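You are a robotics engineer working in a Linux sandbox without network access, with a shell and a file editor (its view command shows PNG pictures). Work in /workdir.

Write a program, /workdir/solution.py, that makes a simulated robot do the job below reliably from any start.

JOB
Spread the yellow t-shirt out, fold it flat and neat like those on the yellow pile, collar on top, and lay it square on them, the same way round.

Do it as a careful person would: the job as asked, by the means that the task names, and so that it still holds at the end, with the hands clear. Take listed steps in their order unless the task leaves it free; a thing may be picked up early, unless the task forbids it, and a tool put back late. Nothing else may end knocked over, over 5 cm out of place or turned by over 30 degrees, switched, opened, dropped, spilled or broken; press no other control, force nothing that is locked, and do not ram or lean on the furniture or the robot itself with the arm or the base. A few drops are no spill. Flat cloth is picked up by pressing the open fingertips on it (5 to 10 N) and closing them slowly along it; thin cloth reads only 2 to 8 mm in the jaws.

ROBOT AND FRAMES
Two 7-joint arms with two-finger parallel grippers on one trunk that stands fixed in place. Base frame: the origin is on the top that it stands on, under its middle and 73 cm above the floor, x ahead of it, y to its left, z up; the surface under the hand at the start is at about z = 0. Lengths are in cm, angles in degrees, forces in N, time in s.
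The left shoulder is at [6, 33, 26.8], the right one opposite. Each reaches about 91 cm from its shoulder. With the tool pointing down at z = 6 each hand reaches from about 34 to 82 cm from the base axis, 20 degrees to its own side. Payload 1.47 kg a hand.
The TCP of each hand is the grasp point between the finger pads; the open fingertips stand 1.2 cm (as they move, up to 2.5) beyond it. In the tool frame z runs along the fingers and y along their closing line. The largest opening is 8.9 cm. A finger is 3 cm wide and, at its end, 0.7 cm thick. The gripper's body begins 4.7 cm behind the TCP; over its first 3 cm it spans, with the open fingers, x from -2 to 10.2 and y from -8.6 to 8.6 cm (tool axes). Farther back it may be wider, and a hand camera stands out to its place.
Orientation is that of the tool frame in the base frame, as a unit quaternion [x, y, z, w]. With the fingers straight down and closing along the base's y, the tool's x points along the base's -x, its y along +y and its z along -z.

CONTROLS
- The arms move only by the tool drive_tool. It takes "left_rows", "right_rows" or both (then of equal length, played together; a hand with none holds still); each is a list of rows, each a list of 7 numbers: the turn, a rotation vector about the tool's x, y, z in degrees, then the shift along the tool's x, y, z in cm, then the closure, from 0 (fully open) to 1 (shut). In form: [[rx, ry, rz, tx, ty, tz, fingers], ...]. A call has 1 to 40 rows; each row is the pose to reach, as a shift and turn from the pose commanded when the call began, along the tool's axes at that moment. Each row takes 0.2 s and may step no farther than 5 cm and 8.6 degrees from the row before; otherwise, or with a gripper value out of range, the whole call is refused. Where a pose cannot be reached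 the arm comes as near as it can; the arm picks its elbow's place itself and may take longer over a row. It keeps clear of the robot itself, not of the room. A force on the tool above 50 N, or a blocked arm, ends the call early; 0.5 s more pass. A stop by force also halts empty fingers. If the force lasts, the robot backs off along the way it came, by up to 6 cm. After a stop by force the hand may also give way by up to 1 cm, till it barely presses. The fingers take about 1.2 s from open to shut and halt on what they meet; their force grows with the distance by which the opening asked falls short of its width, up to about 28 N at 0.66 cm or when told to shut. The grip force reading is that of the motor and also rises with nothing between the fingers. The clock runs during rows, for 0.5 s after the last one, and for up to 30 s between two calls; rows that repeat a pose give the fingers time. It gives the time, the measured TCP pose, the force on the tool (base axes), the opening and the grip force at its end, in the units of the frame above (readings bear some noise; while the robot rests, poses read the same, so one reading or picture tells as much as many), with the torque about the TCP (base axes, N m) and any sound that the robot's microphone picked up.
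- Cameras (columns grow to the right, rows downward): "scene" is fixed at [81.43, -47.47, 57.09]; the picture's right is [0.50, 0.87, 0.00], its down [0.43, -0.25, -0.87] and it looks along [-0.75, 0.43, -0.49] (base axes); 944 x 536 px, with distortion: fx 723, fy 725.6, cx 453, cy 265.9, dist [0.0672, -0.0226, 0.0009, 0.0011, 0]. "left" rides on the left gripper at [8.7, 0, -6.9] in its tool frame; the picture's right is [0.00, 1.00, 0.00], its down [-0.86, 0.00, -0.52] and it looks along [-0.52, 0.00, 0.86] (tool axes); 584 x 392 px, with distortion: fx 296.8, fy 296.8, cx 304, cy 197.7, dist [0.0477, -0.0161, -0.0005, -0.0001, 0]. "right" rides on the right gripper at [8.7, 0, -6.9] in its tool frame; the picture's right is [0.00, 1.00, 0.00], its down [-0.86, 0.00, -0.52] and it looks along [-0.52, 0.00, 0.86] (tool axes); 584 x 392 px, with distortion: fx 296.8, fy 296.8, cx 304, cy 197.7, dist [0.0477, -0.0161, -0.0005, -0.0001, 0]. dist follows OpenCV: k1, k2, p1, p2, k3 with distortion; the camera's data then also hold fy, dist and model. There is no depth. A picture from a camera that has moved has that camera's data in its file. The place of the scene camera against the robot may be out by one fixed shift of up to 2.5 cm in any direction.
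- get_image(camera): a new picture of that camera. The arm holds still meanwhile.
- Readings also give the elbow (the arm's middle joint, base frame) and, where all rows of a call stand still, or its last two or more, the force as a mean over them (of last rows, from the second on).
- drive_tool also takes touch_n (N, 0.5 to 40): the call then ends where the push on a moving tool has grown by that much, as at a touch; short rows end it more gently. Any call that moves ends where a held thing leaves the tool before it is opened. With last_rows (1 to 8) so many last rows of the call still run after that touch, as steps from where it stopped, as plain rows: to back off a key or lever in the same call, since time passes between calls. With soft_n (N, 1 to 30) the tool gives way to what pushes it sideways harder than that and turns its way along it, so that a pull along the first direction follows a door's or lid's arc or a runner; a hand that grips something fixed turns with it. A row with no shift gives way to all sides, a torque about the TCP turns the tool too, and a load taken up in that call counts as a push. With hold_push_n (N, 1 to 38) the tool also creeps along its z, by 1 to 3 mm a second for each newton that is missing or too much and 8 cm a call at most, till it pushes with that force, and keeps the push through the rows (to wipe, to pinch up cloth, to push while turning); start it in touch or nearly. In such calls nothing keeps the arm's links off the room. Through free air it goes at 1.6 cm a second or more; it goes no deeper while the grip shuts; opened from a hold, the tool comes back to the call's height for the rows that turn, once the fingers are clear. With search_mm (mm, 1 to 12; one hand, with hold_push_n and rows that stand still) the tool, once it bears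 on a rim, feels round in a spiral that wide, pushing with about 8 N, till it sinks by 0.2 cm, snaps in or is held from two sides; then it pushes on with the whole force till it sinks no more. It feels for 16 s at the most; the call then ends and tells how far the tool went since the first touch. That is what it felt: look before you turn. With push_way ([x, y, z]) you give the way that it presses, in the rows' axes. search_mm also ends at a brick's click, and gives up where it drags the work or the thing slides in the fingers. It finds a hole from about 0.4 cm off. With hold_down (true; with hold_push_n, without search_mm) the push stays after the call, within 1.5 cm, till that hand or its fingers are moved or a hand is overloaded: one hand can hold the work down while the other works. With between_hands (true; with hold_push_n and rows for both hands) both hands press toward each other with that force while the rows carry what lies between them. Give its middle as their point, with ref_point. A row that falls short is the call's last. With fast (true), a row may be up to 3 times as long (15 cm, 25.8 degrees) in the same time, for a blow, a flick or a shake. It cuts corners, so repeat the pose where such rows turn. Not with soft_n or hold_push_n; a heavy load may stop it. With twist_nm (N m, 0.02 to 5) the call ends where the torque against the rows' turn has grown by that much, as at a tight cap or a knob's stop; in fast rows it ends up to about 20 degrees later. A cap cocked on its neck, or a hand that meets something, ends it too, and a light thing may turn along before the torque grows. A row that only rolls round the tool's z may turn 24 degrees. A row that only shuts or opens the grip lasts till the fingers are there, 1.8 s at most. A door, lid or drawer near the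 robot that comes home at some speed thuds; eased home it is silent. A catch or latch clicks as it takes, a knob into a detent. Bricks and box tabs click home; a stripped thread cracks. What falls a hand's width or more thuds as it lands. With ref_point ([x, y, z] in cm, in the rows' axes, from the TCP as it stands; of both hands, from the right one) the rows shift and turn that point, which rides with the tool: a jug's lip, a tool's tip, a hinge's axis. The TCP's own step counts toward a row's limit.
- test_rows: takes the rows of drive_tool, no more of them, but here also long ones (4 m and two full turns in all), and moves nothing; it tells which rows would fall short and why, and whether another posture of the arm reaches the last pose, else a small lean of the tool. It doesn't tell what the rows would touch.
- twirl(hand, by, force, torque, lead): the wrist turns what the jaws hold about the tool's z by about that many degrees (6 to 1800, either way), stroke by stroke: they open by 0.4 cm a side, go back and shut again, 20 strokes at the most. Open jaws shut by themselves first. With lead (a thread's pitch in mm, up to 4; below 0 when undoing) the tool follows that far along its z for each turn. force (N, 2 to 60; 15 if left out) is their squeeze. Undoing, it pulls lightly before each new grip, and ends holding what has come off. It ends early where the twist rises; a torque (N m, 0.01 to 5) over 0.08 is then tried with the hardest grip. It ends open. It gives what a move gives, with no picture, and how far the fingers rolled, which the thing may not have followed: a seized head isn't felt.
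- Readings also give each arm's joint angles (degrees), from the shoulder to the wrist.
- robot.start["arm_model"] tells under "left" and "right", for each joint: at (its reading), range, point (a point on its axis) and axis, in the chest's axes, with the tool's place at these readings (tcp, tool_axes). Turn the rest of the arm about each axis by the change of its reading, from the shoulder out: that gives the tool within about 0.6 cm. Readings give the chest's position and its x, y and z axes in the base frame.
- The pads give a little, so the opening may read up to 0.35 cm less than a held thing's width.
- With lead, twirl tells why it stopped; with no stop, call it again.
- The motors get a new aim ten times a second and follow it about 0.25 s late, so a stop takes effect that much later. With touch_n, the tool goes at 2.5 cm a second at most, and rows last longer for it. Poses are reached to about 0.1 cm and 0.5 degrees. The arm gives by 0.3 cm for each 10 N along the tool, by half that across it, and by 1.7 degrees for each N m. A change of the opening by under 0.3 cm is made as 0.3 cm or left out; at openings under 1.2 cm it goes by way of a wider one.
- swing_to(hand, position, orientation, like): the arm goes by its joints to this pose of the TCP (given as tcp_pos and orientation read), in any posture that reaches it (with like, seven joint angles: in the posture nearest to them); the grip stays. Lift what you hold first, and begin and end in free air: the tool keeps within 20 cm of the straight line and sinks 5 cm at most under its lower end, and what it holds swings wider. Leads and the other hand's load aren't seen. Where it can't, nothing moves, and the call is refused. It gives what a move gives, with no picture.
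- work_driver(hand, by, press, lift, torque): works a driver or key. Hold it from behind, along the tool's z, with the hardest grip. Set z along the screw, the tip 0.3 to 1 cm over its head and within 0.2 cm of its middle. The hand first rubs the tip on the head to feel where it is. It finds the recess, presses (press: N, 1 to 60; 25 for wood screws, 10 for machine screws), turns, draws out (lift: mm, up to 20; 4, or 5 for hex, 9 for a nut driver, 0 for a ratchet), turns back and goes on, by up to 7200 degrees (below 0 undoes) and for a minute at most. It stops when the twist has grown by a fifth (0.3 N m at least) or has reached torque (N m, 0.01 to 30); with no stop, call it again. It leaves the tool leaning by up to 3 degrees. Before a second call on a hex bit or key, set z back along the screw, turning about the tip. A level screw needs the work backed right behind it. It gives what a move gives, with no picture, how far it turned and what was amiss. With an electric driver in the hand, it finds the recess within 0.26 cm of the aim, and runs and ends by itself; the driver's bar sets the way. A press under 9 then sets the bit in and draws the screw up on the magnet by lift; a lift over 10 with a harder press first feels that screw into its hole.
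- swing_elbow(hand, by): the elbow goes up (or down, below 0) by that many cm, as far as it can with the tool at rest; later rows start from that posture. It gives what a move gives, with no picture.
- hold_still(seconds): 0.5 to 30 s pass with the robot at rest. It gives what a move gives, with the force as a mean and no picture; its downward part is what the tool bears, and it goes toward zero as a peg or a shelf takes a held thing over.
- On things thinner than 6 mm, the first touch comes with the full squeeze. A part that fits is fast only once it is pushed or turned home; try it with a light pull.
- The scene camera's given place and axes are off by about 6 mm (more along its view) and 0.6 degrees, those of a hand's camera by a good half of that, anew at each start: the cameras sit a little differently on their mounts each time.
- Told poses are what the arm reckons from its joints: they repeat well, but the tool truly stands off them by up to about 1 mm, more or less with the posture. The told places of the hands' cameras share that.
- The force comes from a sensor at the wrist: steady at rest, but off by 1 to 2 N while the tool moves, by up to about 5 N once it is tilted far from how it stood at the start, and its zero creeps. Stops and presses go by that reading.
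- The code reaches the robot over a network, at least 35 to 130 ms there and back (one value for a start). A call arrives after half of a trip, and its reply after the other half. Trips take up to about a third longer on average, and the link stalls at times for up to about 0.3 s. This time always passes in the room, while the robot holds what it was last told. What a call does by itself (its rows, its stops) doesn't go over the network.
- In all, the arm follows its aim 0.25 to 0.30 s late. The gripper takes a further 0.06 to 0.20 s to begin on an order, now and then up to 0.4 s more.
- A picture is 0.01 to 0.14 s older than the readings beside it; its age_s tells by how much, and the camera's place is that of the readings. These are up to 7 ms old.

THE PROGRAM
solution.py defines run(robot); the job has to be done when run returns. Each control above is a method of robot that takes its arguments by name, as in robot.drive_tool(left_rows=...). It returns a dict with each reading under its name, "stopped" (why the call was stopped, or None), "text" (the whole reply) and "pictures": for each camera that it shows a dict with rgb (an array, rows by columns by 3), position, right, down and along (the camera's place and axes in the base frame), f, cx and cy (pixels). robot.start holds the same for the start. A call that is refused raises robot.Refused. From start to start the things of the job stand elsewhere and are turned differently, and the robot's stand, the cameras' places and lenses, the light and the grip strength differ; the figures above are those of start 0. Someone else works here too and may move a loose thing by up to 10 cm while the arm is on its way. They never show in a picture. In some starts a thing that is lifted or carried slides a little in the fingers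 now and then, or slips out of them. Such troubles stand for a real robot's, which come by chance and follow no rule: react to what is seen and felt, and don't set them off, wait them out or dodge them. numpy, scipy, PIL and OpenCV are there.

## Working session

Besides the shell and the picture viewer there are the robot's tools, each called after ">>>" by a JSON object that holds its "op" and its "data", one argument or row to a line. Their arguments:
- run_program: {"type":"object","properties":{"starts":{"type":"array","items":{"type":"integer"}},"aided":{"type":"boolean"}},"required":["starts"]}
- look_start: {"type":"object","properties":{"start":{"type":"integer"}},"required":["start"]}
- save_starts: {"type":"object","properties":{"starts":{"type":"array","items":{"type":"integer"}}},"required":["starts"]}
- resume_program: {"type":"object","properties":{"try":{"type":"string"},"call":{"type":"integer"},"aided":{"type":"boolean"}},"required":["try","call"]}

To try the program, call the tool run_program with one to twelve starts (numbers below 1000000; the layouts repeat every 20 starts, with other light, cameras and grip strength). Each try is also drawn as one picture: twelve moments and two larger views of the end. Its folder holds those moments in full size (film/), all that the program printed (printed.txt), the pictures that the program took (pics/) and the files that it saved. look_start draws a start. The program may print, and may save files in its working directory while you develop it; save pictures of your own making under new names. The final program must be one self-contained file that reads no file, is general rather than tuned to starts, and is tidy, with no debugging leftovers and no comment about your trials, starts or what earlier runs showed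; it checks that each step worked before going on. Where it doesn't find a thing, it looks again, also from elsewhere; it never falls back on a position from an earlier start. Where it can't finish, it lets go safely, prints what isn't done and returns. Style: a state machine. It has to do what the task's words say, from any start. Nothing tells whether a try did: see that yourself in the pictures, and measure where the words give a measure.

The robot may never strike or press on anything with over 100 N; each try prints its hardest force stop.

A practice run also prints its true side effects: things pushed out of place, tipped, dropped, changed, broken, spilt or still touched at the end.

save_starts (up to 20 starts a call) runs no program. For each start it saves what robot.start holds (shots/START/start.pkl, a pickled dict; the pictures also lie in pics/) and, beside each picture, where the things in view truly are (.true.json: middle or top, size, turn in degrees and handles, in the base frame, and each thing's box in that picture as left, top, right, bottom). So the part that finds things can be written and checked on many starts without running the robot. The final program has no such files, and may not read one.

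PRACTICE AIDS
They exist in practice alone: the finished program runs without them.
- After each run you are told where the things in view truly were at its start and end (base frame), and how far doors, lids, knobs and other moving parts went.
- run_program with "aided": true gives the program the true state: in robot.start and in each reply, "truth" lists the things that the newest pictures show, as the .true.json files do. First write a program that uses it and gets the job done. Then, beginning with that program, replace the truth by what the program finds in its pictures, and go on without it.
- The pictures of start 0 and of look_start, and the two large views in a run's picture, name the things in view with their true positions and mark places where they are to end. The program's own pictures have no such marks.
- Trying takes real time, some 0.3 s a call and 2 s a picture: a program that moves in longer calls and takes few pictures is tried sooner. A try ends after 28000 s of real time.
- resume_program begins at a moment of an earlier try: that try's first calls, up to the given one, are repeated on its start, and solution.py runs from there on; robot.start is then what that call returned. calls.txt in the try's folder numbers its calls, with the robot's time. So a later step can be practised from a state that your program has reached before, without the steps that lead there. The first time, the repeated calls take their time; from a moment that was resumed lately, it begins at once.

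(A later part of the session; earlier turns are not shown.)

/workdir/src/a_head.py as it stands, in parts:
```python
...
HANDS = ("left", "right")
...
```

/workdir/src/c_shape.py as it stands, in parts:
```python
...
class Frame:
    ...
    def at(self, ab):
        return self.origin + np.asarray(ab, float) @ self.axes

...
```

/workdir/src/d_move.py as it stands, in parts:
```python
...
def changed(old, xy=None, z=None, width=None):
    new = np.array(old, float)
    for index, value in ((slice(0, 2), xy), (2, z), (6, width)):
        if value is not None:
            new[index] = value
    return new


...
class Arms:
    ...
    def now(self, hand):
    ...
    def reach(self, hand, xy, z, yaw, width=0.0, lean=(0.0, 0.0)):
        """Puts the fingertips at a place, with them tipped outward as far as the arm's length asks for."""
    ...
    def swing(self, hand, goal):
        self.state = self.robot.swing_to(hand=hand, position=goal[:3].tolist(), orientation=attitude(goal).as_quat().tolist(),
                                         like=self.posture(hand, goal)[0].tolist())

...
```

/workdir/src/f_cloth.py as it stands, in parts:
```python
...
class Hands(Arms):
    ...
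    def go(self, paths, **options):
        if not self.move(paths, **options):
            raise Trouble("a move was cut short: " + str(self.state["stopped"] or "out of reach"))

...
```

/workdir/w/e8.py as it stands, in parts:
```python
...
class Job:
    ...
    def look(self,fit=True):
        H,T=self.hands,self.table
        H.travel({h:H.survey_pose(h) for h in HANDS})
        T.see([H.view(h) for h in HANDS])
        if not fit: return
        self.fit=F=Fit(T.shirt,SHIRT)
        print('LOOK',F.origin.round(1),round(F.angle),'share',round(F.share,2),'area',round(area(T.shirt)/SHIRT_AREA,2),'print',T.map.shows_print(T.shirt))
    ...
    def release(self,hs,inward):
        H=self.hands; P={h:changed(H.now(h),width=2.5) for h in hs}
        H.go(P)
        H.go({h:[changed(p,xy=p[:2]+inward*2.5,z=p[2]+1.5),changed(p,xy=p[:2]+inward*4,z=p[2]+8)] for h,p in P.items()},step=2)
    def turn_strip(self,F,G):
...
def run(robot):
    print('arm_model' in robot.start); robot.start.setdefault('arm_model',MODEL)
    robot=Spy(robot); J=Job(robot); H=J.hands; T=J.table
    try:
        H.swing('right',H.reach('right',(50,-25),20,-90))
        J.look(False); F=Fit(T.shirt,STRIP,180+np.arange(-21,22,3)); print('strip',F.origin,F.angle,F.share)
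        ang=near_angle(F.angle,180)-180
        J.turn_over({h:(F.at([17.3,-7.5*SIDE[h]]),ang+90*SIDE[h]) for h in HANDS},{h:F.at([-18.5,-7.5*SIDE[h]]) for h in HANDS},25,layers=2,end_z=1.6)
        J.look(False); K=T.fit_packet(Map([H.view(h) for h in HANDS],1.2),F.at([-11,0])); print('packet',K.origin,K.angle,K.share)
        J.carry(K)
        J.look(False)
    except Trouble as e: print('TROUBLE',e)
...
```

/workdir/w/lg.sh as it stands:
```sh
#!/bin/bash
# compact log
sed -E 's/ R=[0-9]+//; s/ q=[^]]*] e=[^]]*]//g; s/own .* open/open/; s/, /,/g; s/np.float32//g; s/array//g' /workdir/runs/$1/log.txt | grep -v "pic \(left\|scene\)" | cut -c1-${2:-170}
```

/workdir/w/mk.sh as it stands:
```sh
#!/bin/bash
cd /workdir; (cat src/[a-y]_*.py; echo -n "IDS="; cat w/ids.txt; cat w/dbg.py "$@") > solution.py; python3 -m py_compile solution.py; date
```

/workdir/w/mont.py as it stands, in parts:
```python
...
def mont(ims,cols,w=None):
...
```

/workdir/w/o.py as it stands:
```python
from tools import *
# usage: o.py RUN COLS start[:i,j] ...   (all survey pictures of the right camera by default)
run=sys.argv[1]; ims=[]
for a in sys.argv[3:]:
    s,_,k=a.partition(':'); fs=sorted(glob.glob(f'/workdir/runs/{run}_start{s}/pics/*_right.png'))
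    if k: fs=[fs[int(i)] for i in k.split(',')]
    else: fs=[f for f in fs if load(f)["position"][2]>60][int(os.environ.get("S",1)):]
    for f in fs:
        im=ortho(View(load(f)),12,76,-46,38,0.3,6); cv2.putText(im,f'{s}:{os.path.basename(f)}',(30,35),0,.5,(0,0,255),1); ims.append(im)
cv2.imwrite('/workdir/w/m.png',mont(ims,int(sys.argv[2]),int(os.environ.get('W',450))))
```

```bash
cd /workdir; w/lg.sh 015_start2 200 | grep -v swing; cd w; S=0 python3 o.py 015 3 2
```

```text
True
  #2 drive2 t=189.7 |l [24.93,-3.72,14.0] F[-0.4,0.0,-0.1] w0.0 |r [50.02,-25.03,22.41] F[0.3,-0.3,0.3] w0.0
  #5 drive1 t=197.5 |l [27.09,26.03,55.57] F[-0.3,-0.1,0.2] w7.96 |r [27.09,-7.99,55.52] F[0.4,-0.8,0.3] w8.4
  #7 pic right open 0.48 top 3.4
strip [40.68588936 -3.90373059] 179.07810019123986 0.8548387096774194
  #10 drive1 t=209.4 |l [23.47,3.8,12.42] F[0.0,0.0,0.2] w3.47 |r [23.24,-11.13,12.48] F[0.4,-0.2,0.3] w3.57
  #11 drive4 t=210.8 |l [23.58,3.8,2.76] F[-0.2,0.4,6.3] w3.47 |r [23.41,-11.01,2.8] F[0.4,-1.5,6.7] w3.57
  #12 drive1 t=212.4 |l [23.7,3.71,2.83] F[0.8,-0.3,6.6] w0.37 |r [23.49,-10.94,2.85] F[0.8,0.5,6.8] w0.44
  #14 pic right open 0.47 top 3.4
  #15 drive10 t=216.0 |l [41.33,3.71,15.63] F[-0.3,-0.4,0.0] w0.31 |r [40.97,-11.52,15.85] F[0.2,0.0,-0.1] w0.44
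  #17 drive10 t=218.9 |l [60.23,3.37,3.89] F[0.0,-0.3,1.1] w0.31 |r [60.11,-11.7,3.8] F[1.0,0.7,2.7] w0.44
  #19 drive1 t=221.0 |l [60.15,3.32,3.93] F[0.0,-0.4,0.7] w2.52 |r [60.09,-11.69,3.71] F[0.3,0.3,0.4] w2.52
  #20 drive6 t=222.4 |l [62.78,3.42,5.71] F[-0.1,0.0,0.3] w2.52 |r [63.09,-11.73,6.9] F[0.4,0.4,0.4] w2.52 left hand out of reach,approached as far as the arm can: row 3 (row 3: the arm is stretched; 
TROUBLE a move was cut short: out of reach
```

View /workdir/w/m.png

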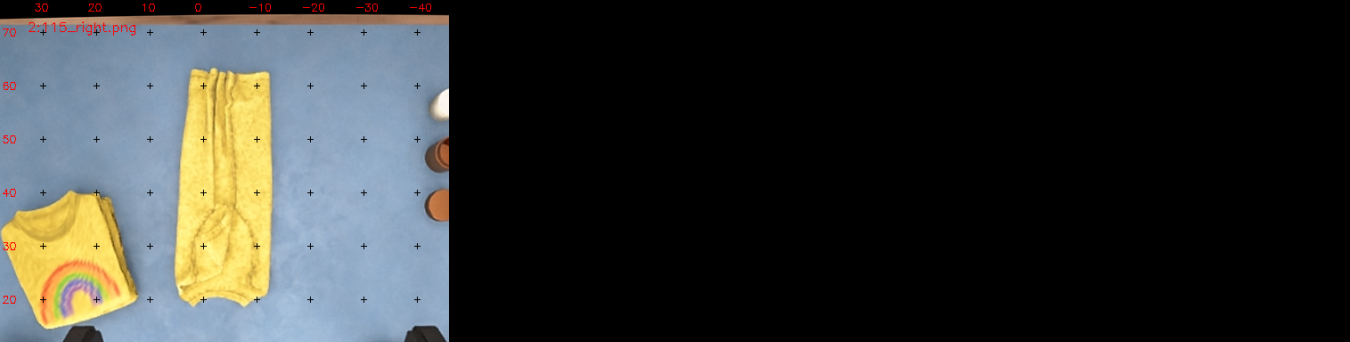

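```bash
cd /workdir && python3 - <<'EOF'
s=open('w/e8.py').read()
a=s.index("        H.swing('right',H.reach('right',(50,-25)"); b=s.index("        J.look(False); K=")
s=s[:a]+"        H.go({h:H.reach(h,H.now(h)[:2]+[1,0],10,H.now(h)[3],2.5) for h in HANDS})\n"+s[b:]
s=s.replace("F.at([-11,0])","(52,-4)")
s=s.replace("H.go({h:[changed(p,xy=p[:2]+inward*2.5,z=p[2]+1.5),changed(p,xy=p[:2]+inward*4,z=p[2]+8)] for h,p in P.items()},step=2)","H.go({h:[H.reach(h,p[:2]+inward*1.5,p[2]-.7,p[3],2.5,-inward*20),H.reach(h,p[:2]+inward*3,p[2]+7,p[3],2.5)] for h,p in P.items()},step=2)")
open('w/e8.py','w').write(s)
EOF
w/mk.sh w/e8.py; tail -2 runs/015_start2/calls.txt
```

```text
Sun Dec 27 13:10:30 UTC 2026
101 221.0 s drive_tool
102 222.4 s drive_tool
```

>>> {"op": "resume_program", "data": {
  "try": "runs/015_start2",
  "call": 102,
  "aided": true
}}

```text
start 2: the program ran to its end; ended at 276 s after 30 calls; force stops 0; side effects: none; picture: runs/016_start2/film.png
truly, at the start (base frame, cm): yellow t-shirt middle [34.2, -12.3, 2.8], its own corners (two of the hem, then the upper outer ends) [[30.3, -15.7, 0.2], [31.8, -9.7, 0.2], [27.8, -8.0, 1.0], [36.2, -18.9, 0.1]], the middle of its top edge [39.9, -9.8, 1.5], 20% lying open; candle tin lid middle [38.0, -44.0, 0.7], turned -90.0 degrees; gift candle tin middle [47.0, -44.0, 2.3], turned -90.0 degrees; gift candle middle [56.0, -44.0, 1.8], turned -90.0 degrees; folded yellow t-shirt middle [28.5, 24.1, 3.1], turned -69.0 degrees; folded yellow t-shirt middle [28.7, 23.4, 1.0], turned -72.0 degrees
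truly, at the end (base frame, cm): yellow t-shirt middle [28.2, 21.1, 4.9], its own corners (two of the hem, then the upper outer ends) [[36.2, 14.3, 3.0], [32.7, 10.9, 1.7], [26.5, 26.2, 6.9], [27.0, 28.7, 4.2]], the middle of its top edge [39.2, 29.5, 3.7], 34% lying open
```

```bash
cd /workdir; w/lg.sh 016_start2 200 | grep -v swing; cd w; S=0 W=600 python3 o.py 016 3 2; cat mont.py; python3 - <<'EOF'
from tools import *
ims=[cv2.imread(f) for f in sorted(glob.glob('/workdir/runs/016_start2/pics/*_scene.png'))]
a=cv2.imread('m.png')[:,:1200]; b=mont(ims,2,600); cv2.imwrite('m.png',np.vstack([a,b]))
EOF
```

```text
True
  #1 drive4 t=228.1 |l [63.74,3.45,12.54] F[0.0,-0.3,0.2] w2.55 |r [64.03,-11.67,12.48] F[0.6,0.1,0.1] w2.48
  #4 drive1 t=235.0 |l [27.11,26.0,55.65] F[0.4,0.0,0.2] w8.84 |r [27.14,-8.13,55.53] F[0.3,-0.4,0.2] w8.87
  #6 pic right open 0.23 top 5.8
  #8 pic right open 0.23 top 5.8
packet [52.14562229 -4.12513194] 1.3672050682645818 0.9342105263157895
  #11 drive1 t=248.1 |l [58.57,3.54,12.38] F[-0.1,-0.1,0.4] w4.05 |r [58.88,-11.5,12.41] F[0.3,-0.1,0.3] w4.05
  #12 drive4 t=250.7 |l [58.73,3.49,3.23] F[-0.9,0.5,7.2] w4.08 |r [59.07,-11.32,3.26] F[-0.2,0.0,7.2] w3.81
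  #13 drive1 t=252.7 |l [58.72,3.4,3.2] F[-1.4,0.6,7.0] w0.71 |r [59.13,-11.28,3.32] F[-0.2,-0.2,7.2] w0.65
  #15 pic right open 0.22 top 5.0
  #16 drive12 t=256.0 |l [42.39,3.14,27.15] F[0.1,-0.9,-0.3] w0.68 |r [42.68,-11.94,26.99] F[0.2,0.5,-0.2] w0.65
  #18 drive20 t=260.7 |l [17.23,28.0,26.04] F[0.3,-0.6,0.2] w0.68 |r [22.84,14.21,25.95] F[0.6,0.9,-0.4] w0.61
  #20 drive10 t=263.5 |l [24.72,31.11,16.46] F[0.2,-0.6,-0.1] w0.68 |r [30.23,17.13,16.45] F[0.6,1.0,-0.1] w0.61
  #22 drive9 t=266.1 |l [32.48,34.15,7.65] F[-0.4,-0.6,1.0] w0.68 |r [37.82,19.93,7.7] F[-0.1,0.8,1.6] w0.61
  #24 drive1 t=267.8 |l [32.46,34.13,7.65] F[-0.1,-0.4,0.5] w2.48 |r [37.79,19.91,7.69] F[0.5,0.5,0.0] w2.52
  #25 drive6 t=269.6 |l [35.24,35.25,17.11] F[-0.6,-0.2,0.0] w2.48 |r [40.58,21.02,17.12] F[0.1,0.1,0.1] w2.52
  #28 drive1 t=275.9 |l [27.1,26.04,55.58] F[0.1,-0.2,0.1] w8.87 |r [27.07,-7.95,55.61] F[0.2,-0.4,0.1] w8.87
  #30 pic right open 0.34 top 7.7
import cv2,sys,numpy as np
def mont(ims,cols,w=None):
    if w is None: w=ims[0].shape[1]
    h=int(ims[0].shape[0]*w/ims[0].shape[1])
    o=[]
    for i in ims:
        s=min(w/i.shape[1],h/i.shape[0])
        r=cv2.resize(i,(min(w,int(i.shape[1]*s+.5)),min(h,int(i.shape[0]*s+.5))),interpolation=cv2.INTER_AREA)
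        c=np.zeros((h,w,3),np.uint8); c[:r.shape[0],:r.shape[1]]=r; o.append(c)
    while len(o)%cols: o.append(np.zeros_like(o[0]))
    return np.vstack([np.hstack(o[i:i+cols]) for i in range(0,len(o),cols)])
if __name__=='__main__':
    out,cols,w=sys.argv[1],int(sys.argv[2]),int(sys.argv[3])
    ims=[]
    for f in sys.argv[4:]:
        i=cv2.imread(f); cv2.putText(i,f[-28:],(5,20),0,0.6,(0,0,255),2); ims.append(i)
    cv2.imwrite(out,mont(ims,cols,w))
```

View /workdir/w/m.png

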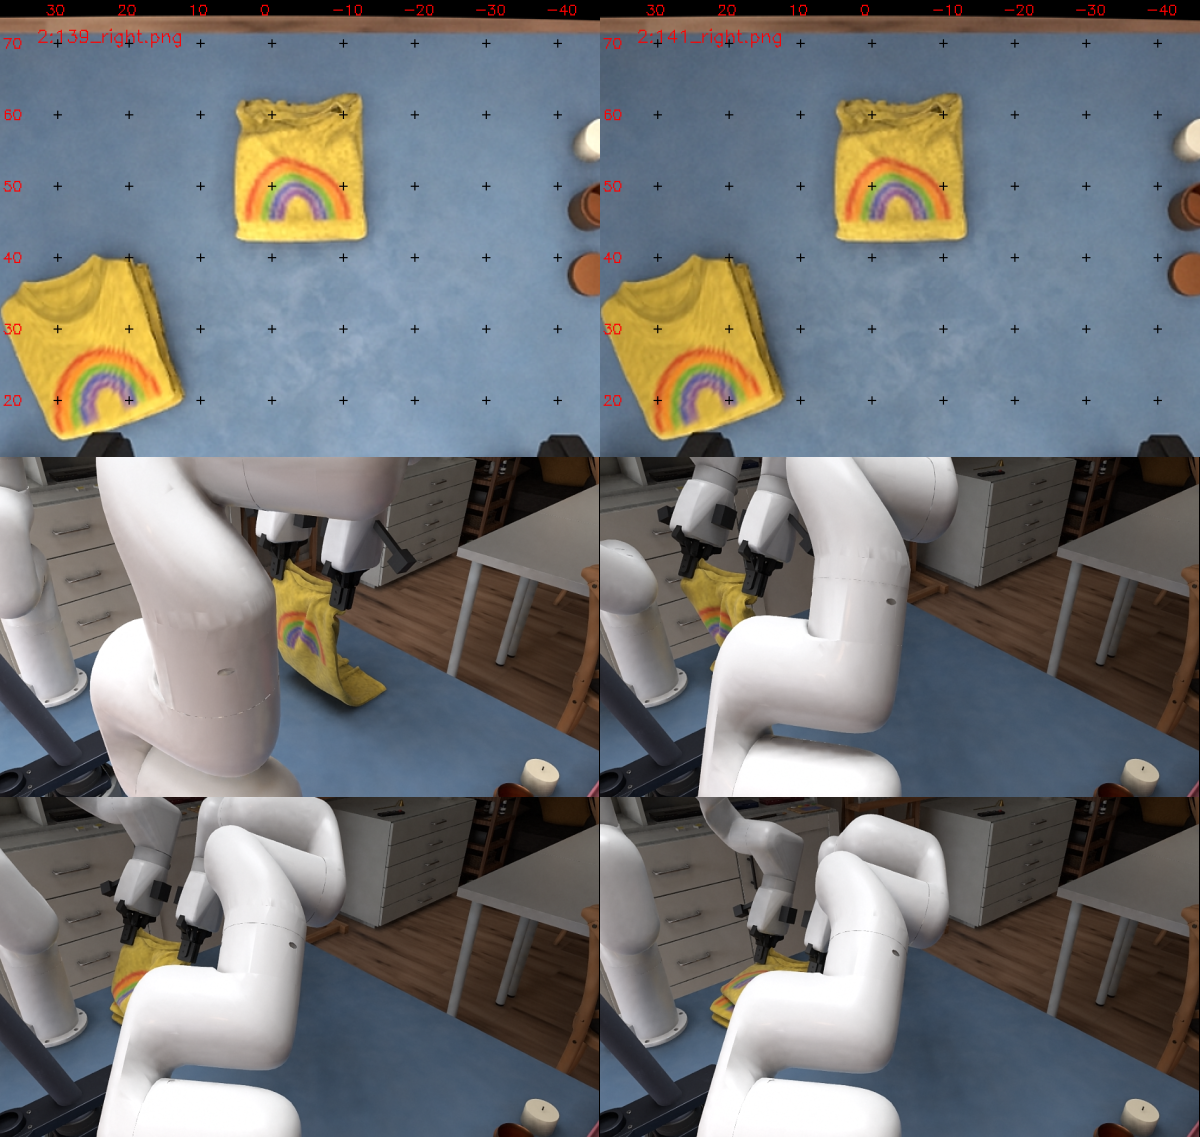

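```bash
cd /workdir && ls && ls w src && wc -l src/* && cat src/a_head.py src/b_see.py src/c_shape.py
```

```text
__pycache__
pics
runs
shots
solution.py
src
start0
w
src:
a_head.py
b_see.py
c_shape.py
d_move.py
e_table.py
f_cloth.py

w:
L.py
cam.py
dbg.py
e1.py
e2.py
e3.py
e4.py
e5.py
e6.py
e7.py
e8.py
ids.txt
k1.py
k2.py
kin.py
lg.sh
lib0.py
log.txt
m.png
m2.png
mk.sh
mock.py
mock2.py
mont.py
o.py
t1.py
t2.py
t3.py
t4.py
t5.py
t6.py
tools.py
   37 src/a_head.py
  149 src/b_see.py
  109 src/c_shape.py
  153 src/d_move.py
   75 src/e_table.py
   85 src/f_cloth.py
  608 total
import cv2
import numpy as np
from scipy import ndimage, optimize
from scipy.spatial.transform import Rotation

HANDS = ("left", "right")
OTHER = {"left": "right", "right": "left"}
SIDE = {"left": 1.0, "right": -1.0}
FULL_WIDTH = 8.87


def unit(v):
    v = np.asarray(v, float)
    return v / max(np.linalg.norm(v), 1e-9)


def heading(v):
    return float(np.degrees(np.arctan2(v[1], v[0])))


def direction(degrees):
    return np.array([np.cos(np.radians(degrees)), np.sin(np.radians(degrees))])


def left_of(v):
    return np.array([-v[1], v[0]])


def near_angle(angle, reference, period=360.0):
    return reference + (angle - reference + period / 2) % period - period / 2


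def tip_depth(width):
    """How far the fingertips stand beyond the TCP at an opening."""
    return float(np.sqrt(5.5 ** 2 - (width / 2 - 0.89) ** 2) - 3.0)


# ---------------------------------------------------------------- seeing

PX = 4.0
MAP_X, MAP_Y = (-4.0, 84.0), (-70.0, 60.0)
GRID = np.stack(np.meshgrid(np.arange(MAP_X[1], MAP_X[0], -1 / PX),
                            np.arange(MAP_Y[1], MAP_Y[0], -1 / PX), indexing="ij"), -1)


def to_map(xy):
    xy = np.asarray(xy, float)
    return np.stack([(MAP_Y[1] - xy[..., 1]) * PX, (MAP_X[1] - xy[..., 0]) * PX], -1)


def from_map(uv):
    uv = np.asarray(uv, float)
    return np.stack([MAP_X[1] - uv[..., 1] / PX, MAP_Y[1] - uv[..., 0] / PX], -1)


def sample(field, xy):
    uv = to_map(xy)
    return ndimage.map_coordinates(field, [uv[..., 1], uv[..., 0]], order=1, mode="nearest")


def disc(radius_px):
    size = 2 * int(round(radius_px)) + 1
    return cv2.getStructuringElement(cv2.MORPH_ELLIPSE, (size, size))


def grow(mask, cm):
    operation = cv2.dilate if cm > 0 else cv2.erode
    return operation(mask.astype(np.uint8), disc(abs(cm) * PX)) > 0


def paint(polygon):
    mask = np.zeros(GRID.shape[:2], np.uint8)
    cv2.fillPoly(mask, [np.round(to_map(polygon) * 16).astype(np.int32)], 1, shift=4)
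    return mask > 0


def area(mask):
    return float(np.count_nonzero(mask)) / PX ** 2


def blobs(mask, least=0.0):
    """The connected parts of a mask with at least that area, largest first."""
    labels, count = ndimage.label(mask)
    sizes = np.bincount(labels.ravel(), minlength=count + 1)[1:] / PX ** 2
    return [labels == i + 1 for i in np.argsort(-sizes) if sizes[i] >= least]


def outline(mask):
    contours, _ = cv2.findContours(mask.astype(np.uint8), cv2.RETR_EXTERNAL, cv2.CHAIN_APPROX_NONE)
    return from_map(max(contours, key=cv2.contourArea)[:, 0])


def depth_inside(mask):
    """Signed distance from the mask's edge in cm, positive inside."""
    inside = cv2.distanceTransform(mask.astype(np.uint8), cv2.DIST_L2, 5)
    outside = cv2.distanceTransform((~mask).astype(np.uint8), cv2.DIST_L2, 5)
    return np.where(mask, inside - 0.5, 0.5 - outside) / PX


class View:
    """A hand camera's picture, sorted into cloth, table and the rest."""

    def __init__(self, picture, finger_width=FULL_WIDTH):
        self.rgb = np.ascontiguousarray(picture["rgb"])
        self.place = np.array(picture["position"], float)
        self.axes = np.array([picture["right"], picture["down"], picture["along"]], float)
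        self.focal = np.array([picture["f"], picture.get("fy", picture["f"])], float)
        self.centre = np.array([picture["cx"], picture["cy"]], float)
        self.lens = np.array(picture.get("dist", np.zeros(5)), float)
        self.clear = ~self._fingers(finger_width)
        self._sort_colours()

    def _pixels(self, in_camera):
        flat = in_camera[..., :2] / np.maximum(in_camera[..., 2:], 1e-3)
        x, y = flat[..., 0], flat[..., 1]
        r2 = np.minimum(x * x + y * y, 2.5)
        k1, k2, p1, p2, k3 = self.lens
        gain = 1 + r2 * (k1 + r2 * (k2 + r2 * k3))
        bent = np.stack([x * gain + 2 * p1 * x * y + p2 * (r2 + 2 * x * x),
                         y * gain + 2 * p2 * x * y + p1 * (r2 + 2 * y * y)], -1)
        return bent * self.focal + self.centre

    def project(self, points):
        return self._pixels((np.asarray(points, float) - self.place) @ self.axes.T)

    def _fingers(self, width):
        mask = np.zeros(self.rgb.shape[:2], np.uint8)
        axes = np.array([[0, 1, 0], [-0.857, 0, -0.516], [-0.516, 0, 0.857]])
        tip = tip_depth(width)
        for side in (-1, 1):
            for reach, z_range in ((1.0, (tip, -2.0)), (1.8, (-2.0, -5.0)), (4.0, (-4.0, -6.0))):
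                box = np.array([[x, side * (width / 2 + y), z] for x in (-1.6, 1.6)
                                for y in (-0.1, reach) for z in z_range])
                corners = self._pixels((box - [8.7, 0, -6.9]) @ axes.T)
                cv2.fillConvexPoly(mask, cv2.convexHull(corners.astype(np.int32)), 1)
        return cv2.dilate(mask, disc(5)) > 0

    def _sort_colours(self):
        smooth = cv2.GaussianBlur(self.rgb, (0, 0), 0.8).astype(np.float32)
        r, g, b = smooth[..., 0], smooth[..., 1], smooth[..., 2]
        warm = (r - b) / (smooth.max(-1) + 12)
        green_share = (g - r) / np.maximum(b - r, 1)
        self.yellow = ((g - b > 0.64 * (r - b)) & (g < 1.12 * r + 4) & self.clear
                       & (warm > np.interp(g, [205, 240], [0.3, 0.06])))
        self.table = (warm < -0.035) & (green_share > 0.3) & (green_share < 1.5) & self.clear
        self.red = (r - g > 16) & (r - g > 0.52 * (r - b)) & (r - b > 30) & self.clear
        self.green = (g - r > 9) & (g - b > 16) & self.clear
        self.violet = (b - g > 12) & (green_share < 0.25) & self.clear
        self.glare = cv2.GaussianBlur((smooth.min(-1) > 215).astype(np.float32), (0, 0), 8)
        tint = np.clip(-400 * warm, 0, 255).astype(np.uint8)
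        self.pale = (tint < 0.55 * cv2.medianBlur(tint, 81)) & self.clear
        white = (smooth.min(-1) > 236) & ~self.yellow & ~self.table & self.clear
        if white.any():
            blueness = np.clip(100 + 4 * (b - r), 0, 255).astype(np.uint8)
            sure_table = cv2.morphologyEx(self.table.astype(np.uint8), cv2.MORPH_OPEN, disc(4)) > 0
            seeds = np.where(self.yellow, 1, np.where(sure_table, 2, 0)).astype(np.int32)
            seeds = cv2.watershed(np.dstack([blueness] * 3), seeds)
            self.yellow |= white & (seeds == 1)
            self.table |= white & (seeds == 2)

    def onto(self, image, z):
        """The image as a map of the level plane at height z."""
        uv = self.project(np.dstack([GRID, np.full(GRID.shape[:2], z)])).astype(np.float32)
        if image.dtype == bool:
            return cv2.remap(image.astype(np.uint8) * 255, uv[..., 0], uv[..., 1], cv2.INTER_LINEAR) > 127
        return cv2.remap(image, uv[..., 0], uv[..., 1], cv2.INTER_LINEAR)


class Map:
    """Several views of a level plane, each part from the view that shows it best."""

    def __init__(self, views, z):
        costs = [np.linalg.norm(GRID - view.place[:2], axis=-1) / (view.place[2] - z)
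                 + 1.5 * view.onto(view.glare, z) + 99 * ~view.onto(view.clear, z) for view in views]
        best = np.argmin(costs, axis=0)
        self.seen, self.bare, self.pale, self.yellow, self.red, self.green, self.violet = (
            np.choose(best, [view.onto(getattr(view, name), z) for view in views])
            for name in ("clear", "table", "pale", "yellow", "red", "green", "violet"))
        self.solid = grow(grow(self.seen & ~self.bare, -0.25), 0.25)

    def shows_print(self, mask):
        """Whether the rainbow shows on a piece of cloth."""
        inner = grow(mask, -1.0)
        return sum(area(colour & inner) > 2.0 for colour in (self.red, self.green, self.violet)) >= 2


# ---------------------------------------------------------------- shapes

class Frame:
    """A place and a heading on the table; a runs toward the collar, b to its left."""

    def __init__(self, origin, angle):
        self.origin = np.array(origin, float)
        self.angle = near_angle(float(angle), 0.0)
        self.axes = np.array([direction(angle), direction(angle + 90)])

    def at(self, ab):
        return self.origin + np.asarray(ab, float) @ self.axes

    def local(self, xy):
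        return (np.asarray(xy, float) - self.origin) @ self.axes.T


def mirrored(half):
    half = np.array(half, float)
    return np.vstack([half, (half * [1, -1])[-2:0:-1]])


def rim_points(polygon, spacing=1.0):
    """Points along a counter-clockwise polygon, and their outward normals."""
    points, normals = [], []
    for a, b in zip(polygon, np.roll(polygon, -1, 0)):
        count = max(1, int(round(np.linalg.norm(b - a) / spacing)))
        points += [a + (b - a) * (k + 0.5) / count for k in range(count)]
        normals += [-left_of(unit(b - a))] * count
    return np.array(points), np.array(normals)


def cover_points(polygon, spacing=3.0):
    """Points on the rim of a polygon and all over it."""
    polygon = np.array(polygon, np.float32)
    low, high = polygon.min(0), polygon.max(0)
    inner = [(a, b) for a in np.arange(low[0], high[0], 1.5 * spacing) for b in np.arange(low[1], high[1], 1.5 * spacing)
             if cv2.pointPolygonTest(polygon, (float(a), float(b)), False) > 0]
    return np.vstack([polygon, rim_points(polygon, spacing)[0], *inner])


HALF_LENGTH, HALF_WIDTH = 22.0, 16.15
SHIRT = mirrored([[20.4, 0], [20.8, 2.6], [22, 4.85], [20.7, 6.3], [18.1, 13.4], [14.8, 19.5], [10.5, 25.1],
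                  [2.8, 19.5], [4.6, HALF_WIDTH], [-HALF_LENGTH, HALF_WIDTH], [-HALF_LENGTH, 0]])
PACKET = mirrored([[9.6, 0], [10, 2.6], [11.1, 4.85], [9.8, 6.3], [8.7, 9.1], [-10.4, 8.4], [-10.4, 0]])
PILE_TOP = 4.0
SHIRT_AREA = cv2.contourArea(SHIRT.astype(np.float32))


class Fit(Frame):
    """The pose in which a polygon's rim follows the most of a silhouette's edge."""

    def __init__(self, mask, polygon, angles=range(0, 360, 6)):
        self.mask, self.polygon = mask, polygon
        self.depth = depth_inside(mask)
        self.points, self.normals = rim_points(polygon)
        guesses = sorted((self._slide(angle) for angle in angles), reverse=True)[:10]
        super().__init__(*max((self._refine(*guess[1:]) for guess in guesses), key=self._score))
        self.follows = self._follows(self)
        self.share = float(self.follows.mean())
        self.inside = paint(self.at(polygon))

    def _slide(self, angle):
        step, half = int(PX), 38
        axes = Frame((0, 0), angle).axes
        kernel = np.zeros((2 * half + 1, 2 * half + 1), np.float32)
        cv2.fillPoly(kernel, [np.round(half - (self.polygon @ axes)[:, ::-1]).astype(np.int32)], 0.04)
        for sign in (1, -1):
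            cells = np.round(half - (self.points - 1.5 * sign * self.normals) @ axes).astype(int)
            np.add.at(kernel, (cells[:, 0], cells[:, 1]), sign)
        coarse = np.clip(0.5 + self.depth[::step, ::step] / 2, 0, 1).astype(np.float32)
        score = cv2.filter2D(coarse, -1, kernel, borderType=cv2.BORDER_CONSTANT)
        row, column = np.unravel_index(np.argmax(score), score.shape)
        return float(score[row, column]), *GRID[row * step, column * step], angle

    def _refine(self, x, y, angle):
        p = np.array([x, y, angle], float)
        for scale in (1.5, 0.6):
            p = optimize.least_squares(lambda q: sample(self.depth, Frame(q[:2], q[2]).at(self.points)), p,
                                       loss="arctan", f_scale=scale, x_scale=[1, 1, 3], max_nfev=15).x
        return p[:2], p[2]

    def _follows(self, frame):
        inner = sample(self.depth, frame.at(self.points - 1.2 * self.normals))
        outer = sample(self.depth, frame.at(self.points + 1.2 * self.normals))
        return (inner > 0) & (outer < 0) & (inner - outer > 1.4)

    def _score(self, placing):
        frame = Frame(*placing)
        return self._follows(frame).sum() - 0.2 * area(self.mask & ~grow(paint(frame.at(self.polygon)), 1.0))

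    def true_near(self, ab, radius=5.0):
        """The share of the rim round a point of the polygon that lies where it should."""
        return float(self.follows[np.linalg.norm(self.points - ab, axis=1) < radius].mean())


def sharpest_tip(mask, allowed):
    """The most pointed place on a silhouette's edge for which allowed(points) holds."""
    edge = outline(mask)
    kernel = disc(3 * PX).astype(np.float32)
    fullness = sample(cv2.filter2D(mask.astype(np.float32), -1, kernel / kernel.sum()), edge)
    return edge[np.argmin(fullness + ~allowed(edge))]


def pointing(mask, tip):
    """The heading in which a tip of a silhouette points."""
    return heading(tip - GRID[mask & (np.linalg.norm(GRID - tip, axis=-1) < 4.5)].mean(0))
```

```bash
cd /workdir && cat src/d_move.py src/e_table.py src/f_cloth.py
```

```text
# ---------------------------------------------------------------- moving

class Trouble(Exception):
    """A step did not work out; the state machine recovers from it."""


def pose(xy, z, yaw, width, lean=(0.0, 0.0)):
    """TCP place, heading of the camera side, the way the fingers tip (degrees) and the opening."""
    return np.array([xy[0], xy[1], z, yaw, lean[0], lean[1], width], float)


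def tip_pose(xy, z, yaw, width, lean=(0.0, 0.0)):
    """The pose that puts the middle between the fingertips at a place."""
    p = pose(xy, z, yaw, width, lean)
    p[:3] -= attitude(p).apply([0, 0, tip_depth(width)])
    return p


def changed(old, xy=None, z=None, width=None):
    new = np.array(old, float)
    for index, value in ((slice(0, 2), xy), (2, z), (6, width)):
        if value is not None:
            new[index] = value
    return new


def attitude(p):
    return (Rotation.from_rotvec([p[5], -p[4], 0.0], degrees=True)
            * Rotation.from_euler("xz", [180.0, p[3]], degrees=True))


class Arms:
    """Both arms, moved through poses in the base frame."""

    def __init__(self, robot):
        self.robot = robot
        self.state = robot.start
        self.model = model = robot.start["arm_model"]
        self.chest = np.array(robot.start["chest position"])
        self.shoulder = {h: np.array(model[h]["point"][0][:2]) for h in HANDS}
        self.joint_sign = {h: np.sign(model[h]["axis"][0][2]) for h in HANDS}
        self.asked_width = {h: FULL_WIDTH if self.width(h) > 1.5 else 0.0 for h in HANDS}

    def width(self, hand):
        return self.state[hand + "_grip_width"]

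    def force(self, hand):
        return np.array(self.state[hand + "_ft_force"], float)

    def azimuth(self, hand, xy):
        return heading(np.asarray(xy)[:2] - self.shoulder[hand])

    def radius(self, hand, xy):
        return float(np.linalg.norm(np.asarray(xy)[:2] - self.shoulder[hand]))

    def now(self, hand):
        place = self.state[hand + "_tcp_pos"]
        axes = Rotation.from_quat(self.state[hand + "_orientation"])
        along = axes.apply([0, 0, 1])
        lean = unit(along[:2]) * np.degrees(np.arccos(np.clip(-along[2], -1, 1)))
        upright = Rotation.from_rotvec([-lean[1], lean[0], 0.0], degrees=True) * axes
        twist = -self.joint_sign[hand] * self.state[hand + "_joint angles"][6]
        yaw = near_angle(heading(upright.apply([1, 0, 0])), self.azimuth(hand, place) + twist)
        return pose(place, place[2], yaw, self.asked_width[hand], lean)

    def wrist_span(self, hand, p):
        """How far a pose puts the wrist from the shoulder."""
        along = attitude(p).apply([0, 0, 1])
        offset = p[:3] - 24.7 * along - [*self.shoulder[hand], self.chest[2]]
        return float(np.hypot(np.linalg.norm(np.cross(offset, along)) - 7.6, offset @ along))

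    def reach(self, hand, xy, z, yaw, width=0.0, lean=(0.0, 0.0)):
        """Puts the fingertips at a place, with them tipped outward as far as the arm's length asks for."""
        outward = direction(self.azimuth(hand, xy))
        for extra in range(0, 80, 2):
            p = tip_pose(xy, z, yaw, width, lean + extra * outward)
            if self.wrist_span(hand, p) < 62.5:
                break
        return p

    def overlook(self, hand, xy, height, yaw=0.0):
        """The pose that puts the hand's camera that high over a place, looking straight down."""
        ahead = direction(yaw)
        return pose(np.asarray(xy) - 3.9 * ahead, height - 10.4, yaw, FULL_WIDTH, 31.0 * ahead)

    def posture(self, hand, goal):
        """Joint angles that reach a pose with the elbow up and a little outward, and the error left."""
        model = {key: np.array(value, float) for key, value in self.model[hand].items()}
        target, back = goal[:3] - self.chest, attitude(goal).inv()

        def error(joints):
            place, axes = model["tcp"], Rotation.from_matrix(model["tool_axes"].T)
            spins = Rotation.from_rotvec(model["axis"] * (joints - model["at"])[:, None], degrees=True)
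            for k in range(6, -1, -1):
                place, axes = model["point"][k] + spins[k].apply(place - model["point"][k]), spins[k] * axes
            return np.r_[place - target, (axes * back).as_rotvec(degrees=True) / 3, (joints[2] - 12) / 30]

        azimuth, sign = self.azimuth(hand, goal), self.joint_sign[hand]
        low, high = model["range"].T + [[4], [-4]]
        guess = np.clip([sign * azimuth, 0, 12, 110, 0, 70, sign * (azimuth - goal[3])], low, high)
        found = optimize.least_squares(error, guess, bounds=(low, high), x_scale=30, max_nfev=25)
        return found.x, float(np.linalg.norm(found.fun[:6]))

    def swing(self, hand, goal):
        self.state = self.robot.swing_to(hand=hand, position=goal[:3].tolist(), orientation=attitude(goal).as_quat().tolist(),
                                         like=self.posture(hand, goal)[0].tolist())

    def move(self, paths, step=4.8, turn=8.2, **options):
        """Drives the hands together through their lists of poses; a number in a list is a pause in rows."""
        paths = {h: path if isinstance(path, list) else [path] for h, path in paths.items()}
        at = {h: self.now(h) for h in paths}
        rows = {h: [] for h in paths}
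        for index in range(max(map(len, paths.values()))):
            count, goal = 1, {}
            for h, path in paths.items():
                entry = path[index] if index < len(path) else 1
                goal[h] = at[h] if np.isscalar(entry) else entry
                change = goal[h] - at[h]
                count = max(count, entry if np.isscalar(entry) else 1,
                            int(np.ceil(np.linalg.norm(change[:3]) / step)),
                            int(np.ceil(self._turn_between(at[h], goal[h]) / turn)))
            for h in paths:
                rows[h] += [at[h] + (goal[h] - at[h]) * (k + 1) / count for k in range(count)]
            at = goal
        return self.play(rows, **options)

    @staticmethod
    def _turn_between(a, b):
        steps = [attitude(a + (b - a) * u) for u in np.linspace(0, 1, 7)]
        return 6 * max(np.degrees((p.inv() * q).magnitude()) for p, q in zip(steps, steps[1:]))

    def play(self, rows, **options):
        total = len(next(iter(rows.values())))
        for first in range(0, total, 40):
            call = {}
            for h, poses in rows.items():
                start = self.now(h)
                back = attitude(start).inv()
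                call[h + "_rows"] = [[*(back * attitude(p)).as_rotvec(degrees=True).tolist(),
                                      *back.apply(p[:3] - start[:3]).tolist(),
                                      float(np.clip(1 - p[6] / FULL_WIDTH, 0, 1))]
                                     for p in poses[first:first + 40]]
            self.state = self.robot.drive_tool(**call, **options)
            for h, poses in rows.items():
                self.asked_width[h] = poses[first:first + 40][-1][6]
            if self.state["stopped"]:
                return False
        return all(np.linalg.norm(self.now(h)[:3] - poses[-1][:3]) < 2.5 for h, poses in rows.items())

    def view(self, hand):
        return View(self.robot.get_image(camera=hand)["pictures"][hand], self.width(hand))


# ---------------------------------------------------------------- the table

class Table:
    """What lies on the table, as seen from above by the hands' cameras."""

    def __init__(self, robot_feet):
        self.feet = np.any([np.linalg.norm(GRID - foot, axis=-1) < 7.5 for foot in robot_feet], axis=0)
        self.top = self.things = self.pile = self.shirt = self.map = None

    def see(self, views, z=0.4):
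        self.map = Map(views, z)
        if self.top is None:
            self._find_top(Map(views, 0.0).bare)
        solid = self.map.solid & grow(self.top, -0.75) & ~self.feet
        if self.pile is None:
            self._find_pile(solid, Map(views, PILE_TOP))
        parts = blobs(ndimage.binary_fill_holes(solid) & ~grow(self.things, 0.5), 2.0)
        self.shirt = max(parts, key=lambda part: area(part & self.map.yellow), default=None)
        if self.shirt is None or area(self.shirt & self.map.yellow) < 80:
            raise Trouble("the t-shirt is not in view")
        self.things = grow(grow(solid & (self.things | ~grow(self.shirt, 1.5)) & ~self.shirt, -0.5), 0.5)
        for part in blobs(grow(grow(self.map.pale & self.top, -1.25), 1.25), 10.0):
            if area(part) < 60 and not (part & grow(self.shirt, 1.0)).any():
                self.things |= part
        on_pile = grow(paint(self.pile.at(PACKET)), 1.0)
        self.room_to_pile = -depth_inside(on_pile)
        self.room_to_things = -depth_inside((self.things & ~grow(on_pile, 4.0)) | self.feet)

    def _find_top(self, bare):
        parts = blobs(grow(bare, -0.75), 1000.0)
        if not parts:
            raise Trouble("the table is not in view")
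        self.top = paint(cv2.convexHull(outline(grow(parts[0], 0.75)).astype(np.float32))[:, 0])
        self.room_to_edge = depth_inside(self.top)
        self.far_edge = float(GRID[..., 0][self.top & (np.abs(GRID[..., 1]) < 5)].max())

    def _find_pile(self, solid, raised):
        parts = [part for part in blobs(solid, 100.0) if area(part & self.map.yellow) > 0.4 * area(part)]
        fits = [(self.fit_packet(raised, GRID[part].mean(0)), part) for part in parts]
        fits = [(fit, part) for fit, part in fits if fit and fit.share > 0.55]
        if not fits:
            raise Trouble("the yellow pile is not in view")
        self.pile, self.things = max(fits, key=lambda pair: pair[0].share)

    def room(self, xy, pile_margin=0.0, edge_margin=0.0):
        return np.minimum(np.minimum(sample(self.room_to_things, xy), sample(self.room_to_pile, xy) - pile_margin),
                          sample(self.room_to_edge, xy) - edge_margin)

    def best_place(self, worth, angles):
        """The frame on the table that is worth most; worth(at, angle) rates all places at once."""
        places = GRID[::4, ::4][self.top[::4, ::4]]
        best = []
        for angle in angles:
            axes = Frame((0, 0), angle).axes
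            values = worth(lambda ab: places[:, None] + np.atleast_2d(ab) @ axes, angle)
            best.append((values.max(), *places[np.argmax(values)], angle))
        _, x, y, angle = max(best)
        return Frame((x, y), angle)

    def cloth_near(self, seen, place, without=False):
        """The silhouette of the yellow cloth that lies nearest to a place."""
        cloth = grow(grow(seen.solid & grow(self.top, -1.2) & ~(self.feet | without), 0.75), -0.75)
        parts = [part for part in blobs(grow(grow(ndimage.binary_fill_holes(cloth), -0.5), 0.5), 60.0)
                 if area(part & seen.yellow) > 0.4 * area(part)]
        return min(parts, key=lambda part: np.linalg.norm(GRID[part] - place, axis=1).min(), default=None)

    def fit_packet(self, seen, place):
        """The pose of a folded shirt with its print up; the print lies toward the fold."""
        mask = self.cloth_near(seen, place)
        if mask is None or not seen.shows_print(mask):
            return None
        rainbow = (seen.red | seen.green | seen.violet) & grow(mask, -1.0)
        return Fit(mask, PACKET, heading(GRID[mask].mean(0) - GRID[rainbow].mean(0)) + np.arange(-40, 41, 4))


# ---------------------------------------------------------------- handling cloth

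QUICK = dict(step=11.0, turn=21.0, fast=True)
PINCH_WIDTH = 4.0
LAYER = 0.15


class Hands(Arms):
    """The arms' ways with cloth."""

    def go(self, paths, **options):
        if not self.move(paths, **options):
            raise Trouble("a move was cut short: " + str(self.state["stopped"] or "out of reach"))

    def travel(self, goals):
        """Lifts the empty hands and takes them to poses in free air, each arm in its easiest posture."""
        low = {h: self.raised(h) for h in goals if self.now(h)[2] < 10.0}
        if low:
            self.move(low)
        waiting = list(goals)
        for _ in range(2):
            for hand in list(waiting):
                try:
                    self.swing(hand, goals[hand])
                    waiting.remove(hand)
                except self.robot.Refused:
                    pass
        self.go({h: goal for h, goal in goals.items()}, **QUICK)

    def survey_pose(self, hand):
        return self.overlook(hand, (31, 26 if hand == "left" else -8), 66)

    def waiting_pose(self, hand):
        return self.reach(hand, (36, 52 * SIDE[hand]), 36, 20 * SIDE[hand], FULL_WIDTH)

    def raised(self, hand, z=14.0):
        now = self.now(hand)
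        return changed(now, z=max(z, now[2]))

    def camera_side(self, hand, stations):
        """The half turns to add to the headings at these (place, heading) stations, to spare the wrist."""
        def strain(offset):
            twists = [angle + offset - self.azimuth(hand, xy) for xy, angle in stations]
            return max(10 * (abs(t) - 150) for t in twists + [150]) + np.mean(np.abs(np.subtract(twists, 55 * SIDE[hand])))
        return min((-360, -180, 0, 180, 360), key=strain)

    def pinch(self, spots, floor=0.0, layers=1):
        """Presses the open fingertips on the cloth at each hand's (place, yaw) and shuts them."""
        down = {h: pose(xy, floor + tip_depth(PINCH_WIDTH) + LAYER * layers - 0.2, yaw, PINCH_WIDTH)
                for h, (xy, yaw) in spots.items()}
        self.go({h: [self.raised(h), changed(p, z=floor + 12)] for h, p in down.items()}, **QUICK)
        rest = {h: self.force(h)[2] for h in down}
        self.go({h: [changed(p, z=p[2] + 1.5), p, 1] for h, p in down.items()})
        for _ in range(3):
            error = {h: self.force(h)[2] - rest[h] - 7.5 for h in down}
            if max(map(abs, error.values())) < 5.5:
                break
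            self.go({h: [changed(self.now(h), z=self.now(h)[2] + np.clip(e / 33, -0.35, 0.8)), 1]
                     for h, e in error.items()})
        self.go({h: changed(self.now(h), width=0.0) for h in down})
        self.check_hold(down)

    def check_hold(self, hands):
        for hand in hands:
            if self.width(hand) < 0.08:
                raise Trouble(f"the {hand} hand holds no cloth")

    def span(self):
        return float(np.linalg.norm(self.now("left")[:3] - self.now("right")[:3]))

    def stretch(self, most):
        """Draws the hands apart till the cloth is taut, and returns the span that leaves it just slack."""
        left, right = self.now("left"), self.now("right")
        shift = unit(left[:2] - right[:2]) * max(most - self.span(), 1.0) / 2
        self.move({"left": changed(left, xy=left[:2] + shift), "right": changed(right, xy=right[:2] - shift)},
                  step=0.4, touch_n=3.5)
        self.check_hold(HANDS)
        return self.span() - 0.8

    def let_go(self, hands, width=PINCH_WIDTH):
        opened = {h: changed(self.now(h), width=width) for h in hands}
        self.go(opened)
        self.go({h: changed(p, z=p[2] + 9) for h, p in opened.items()})
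```

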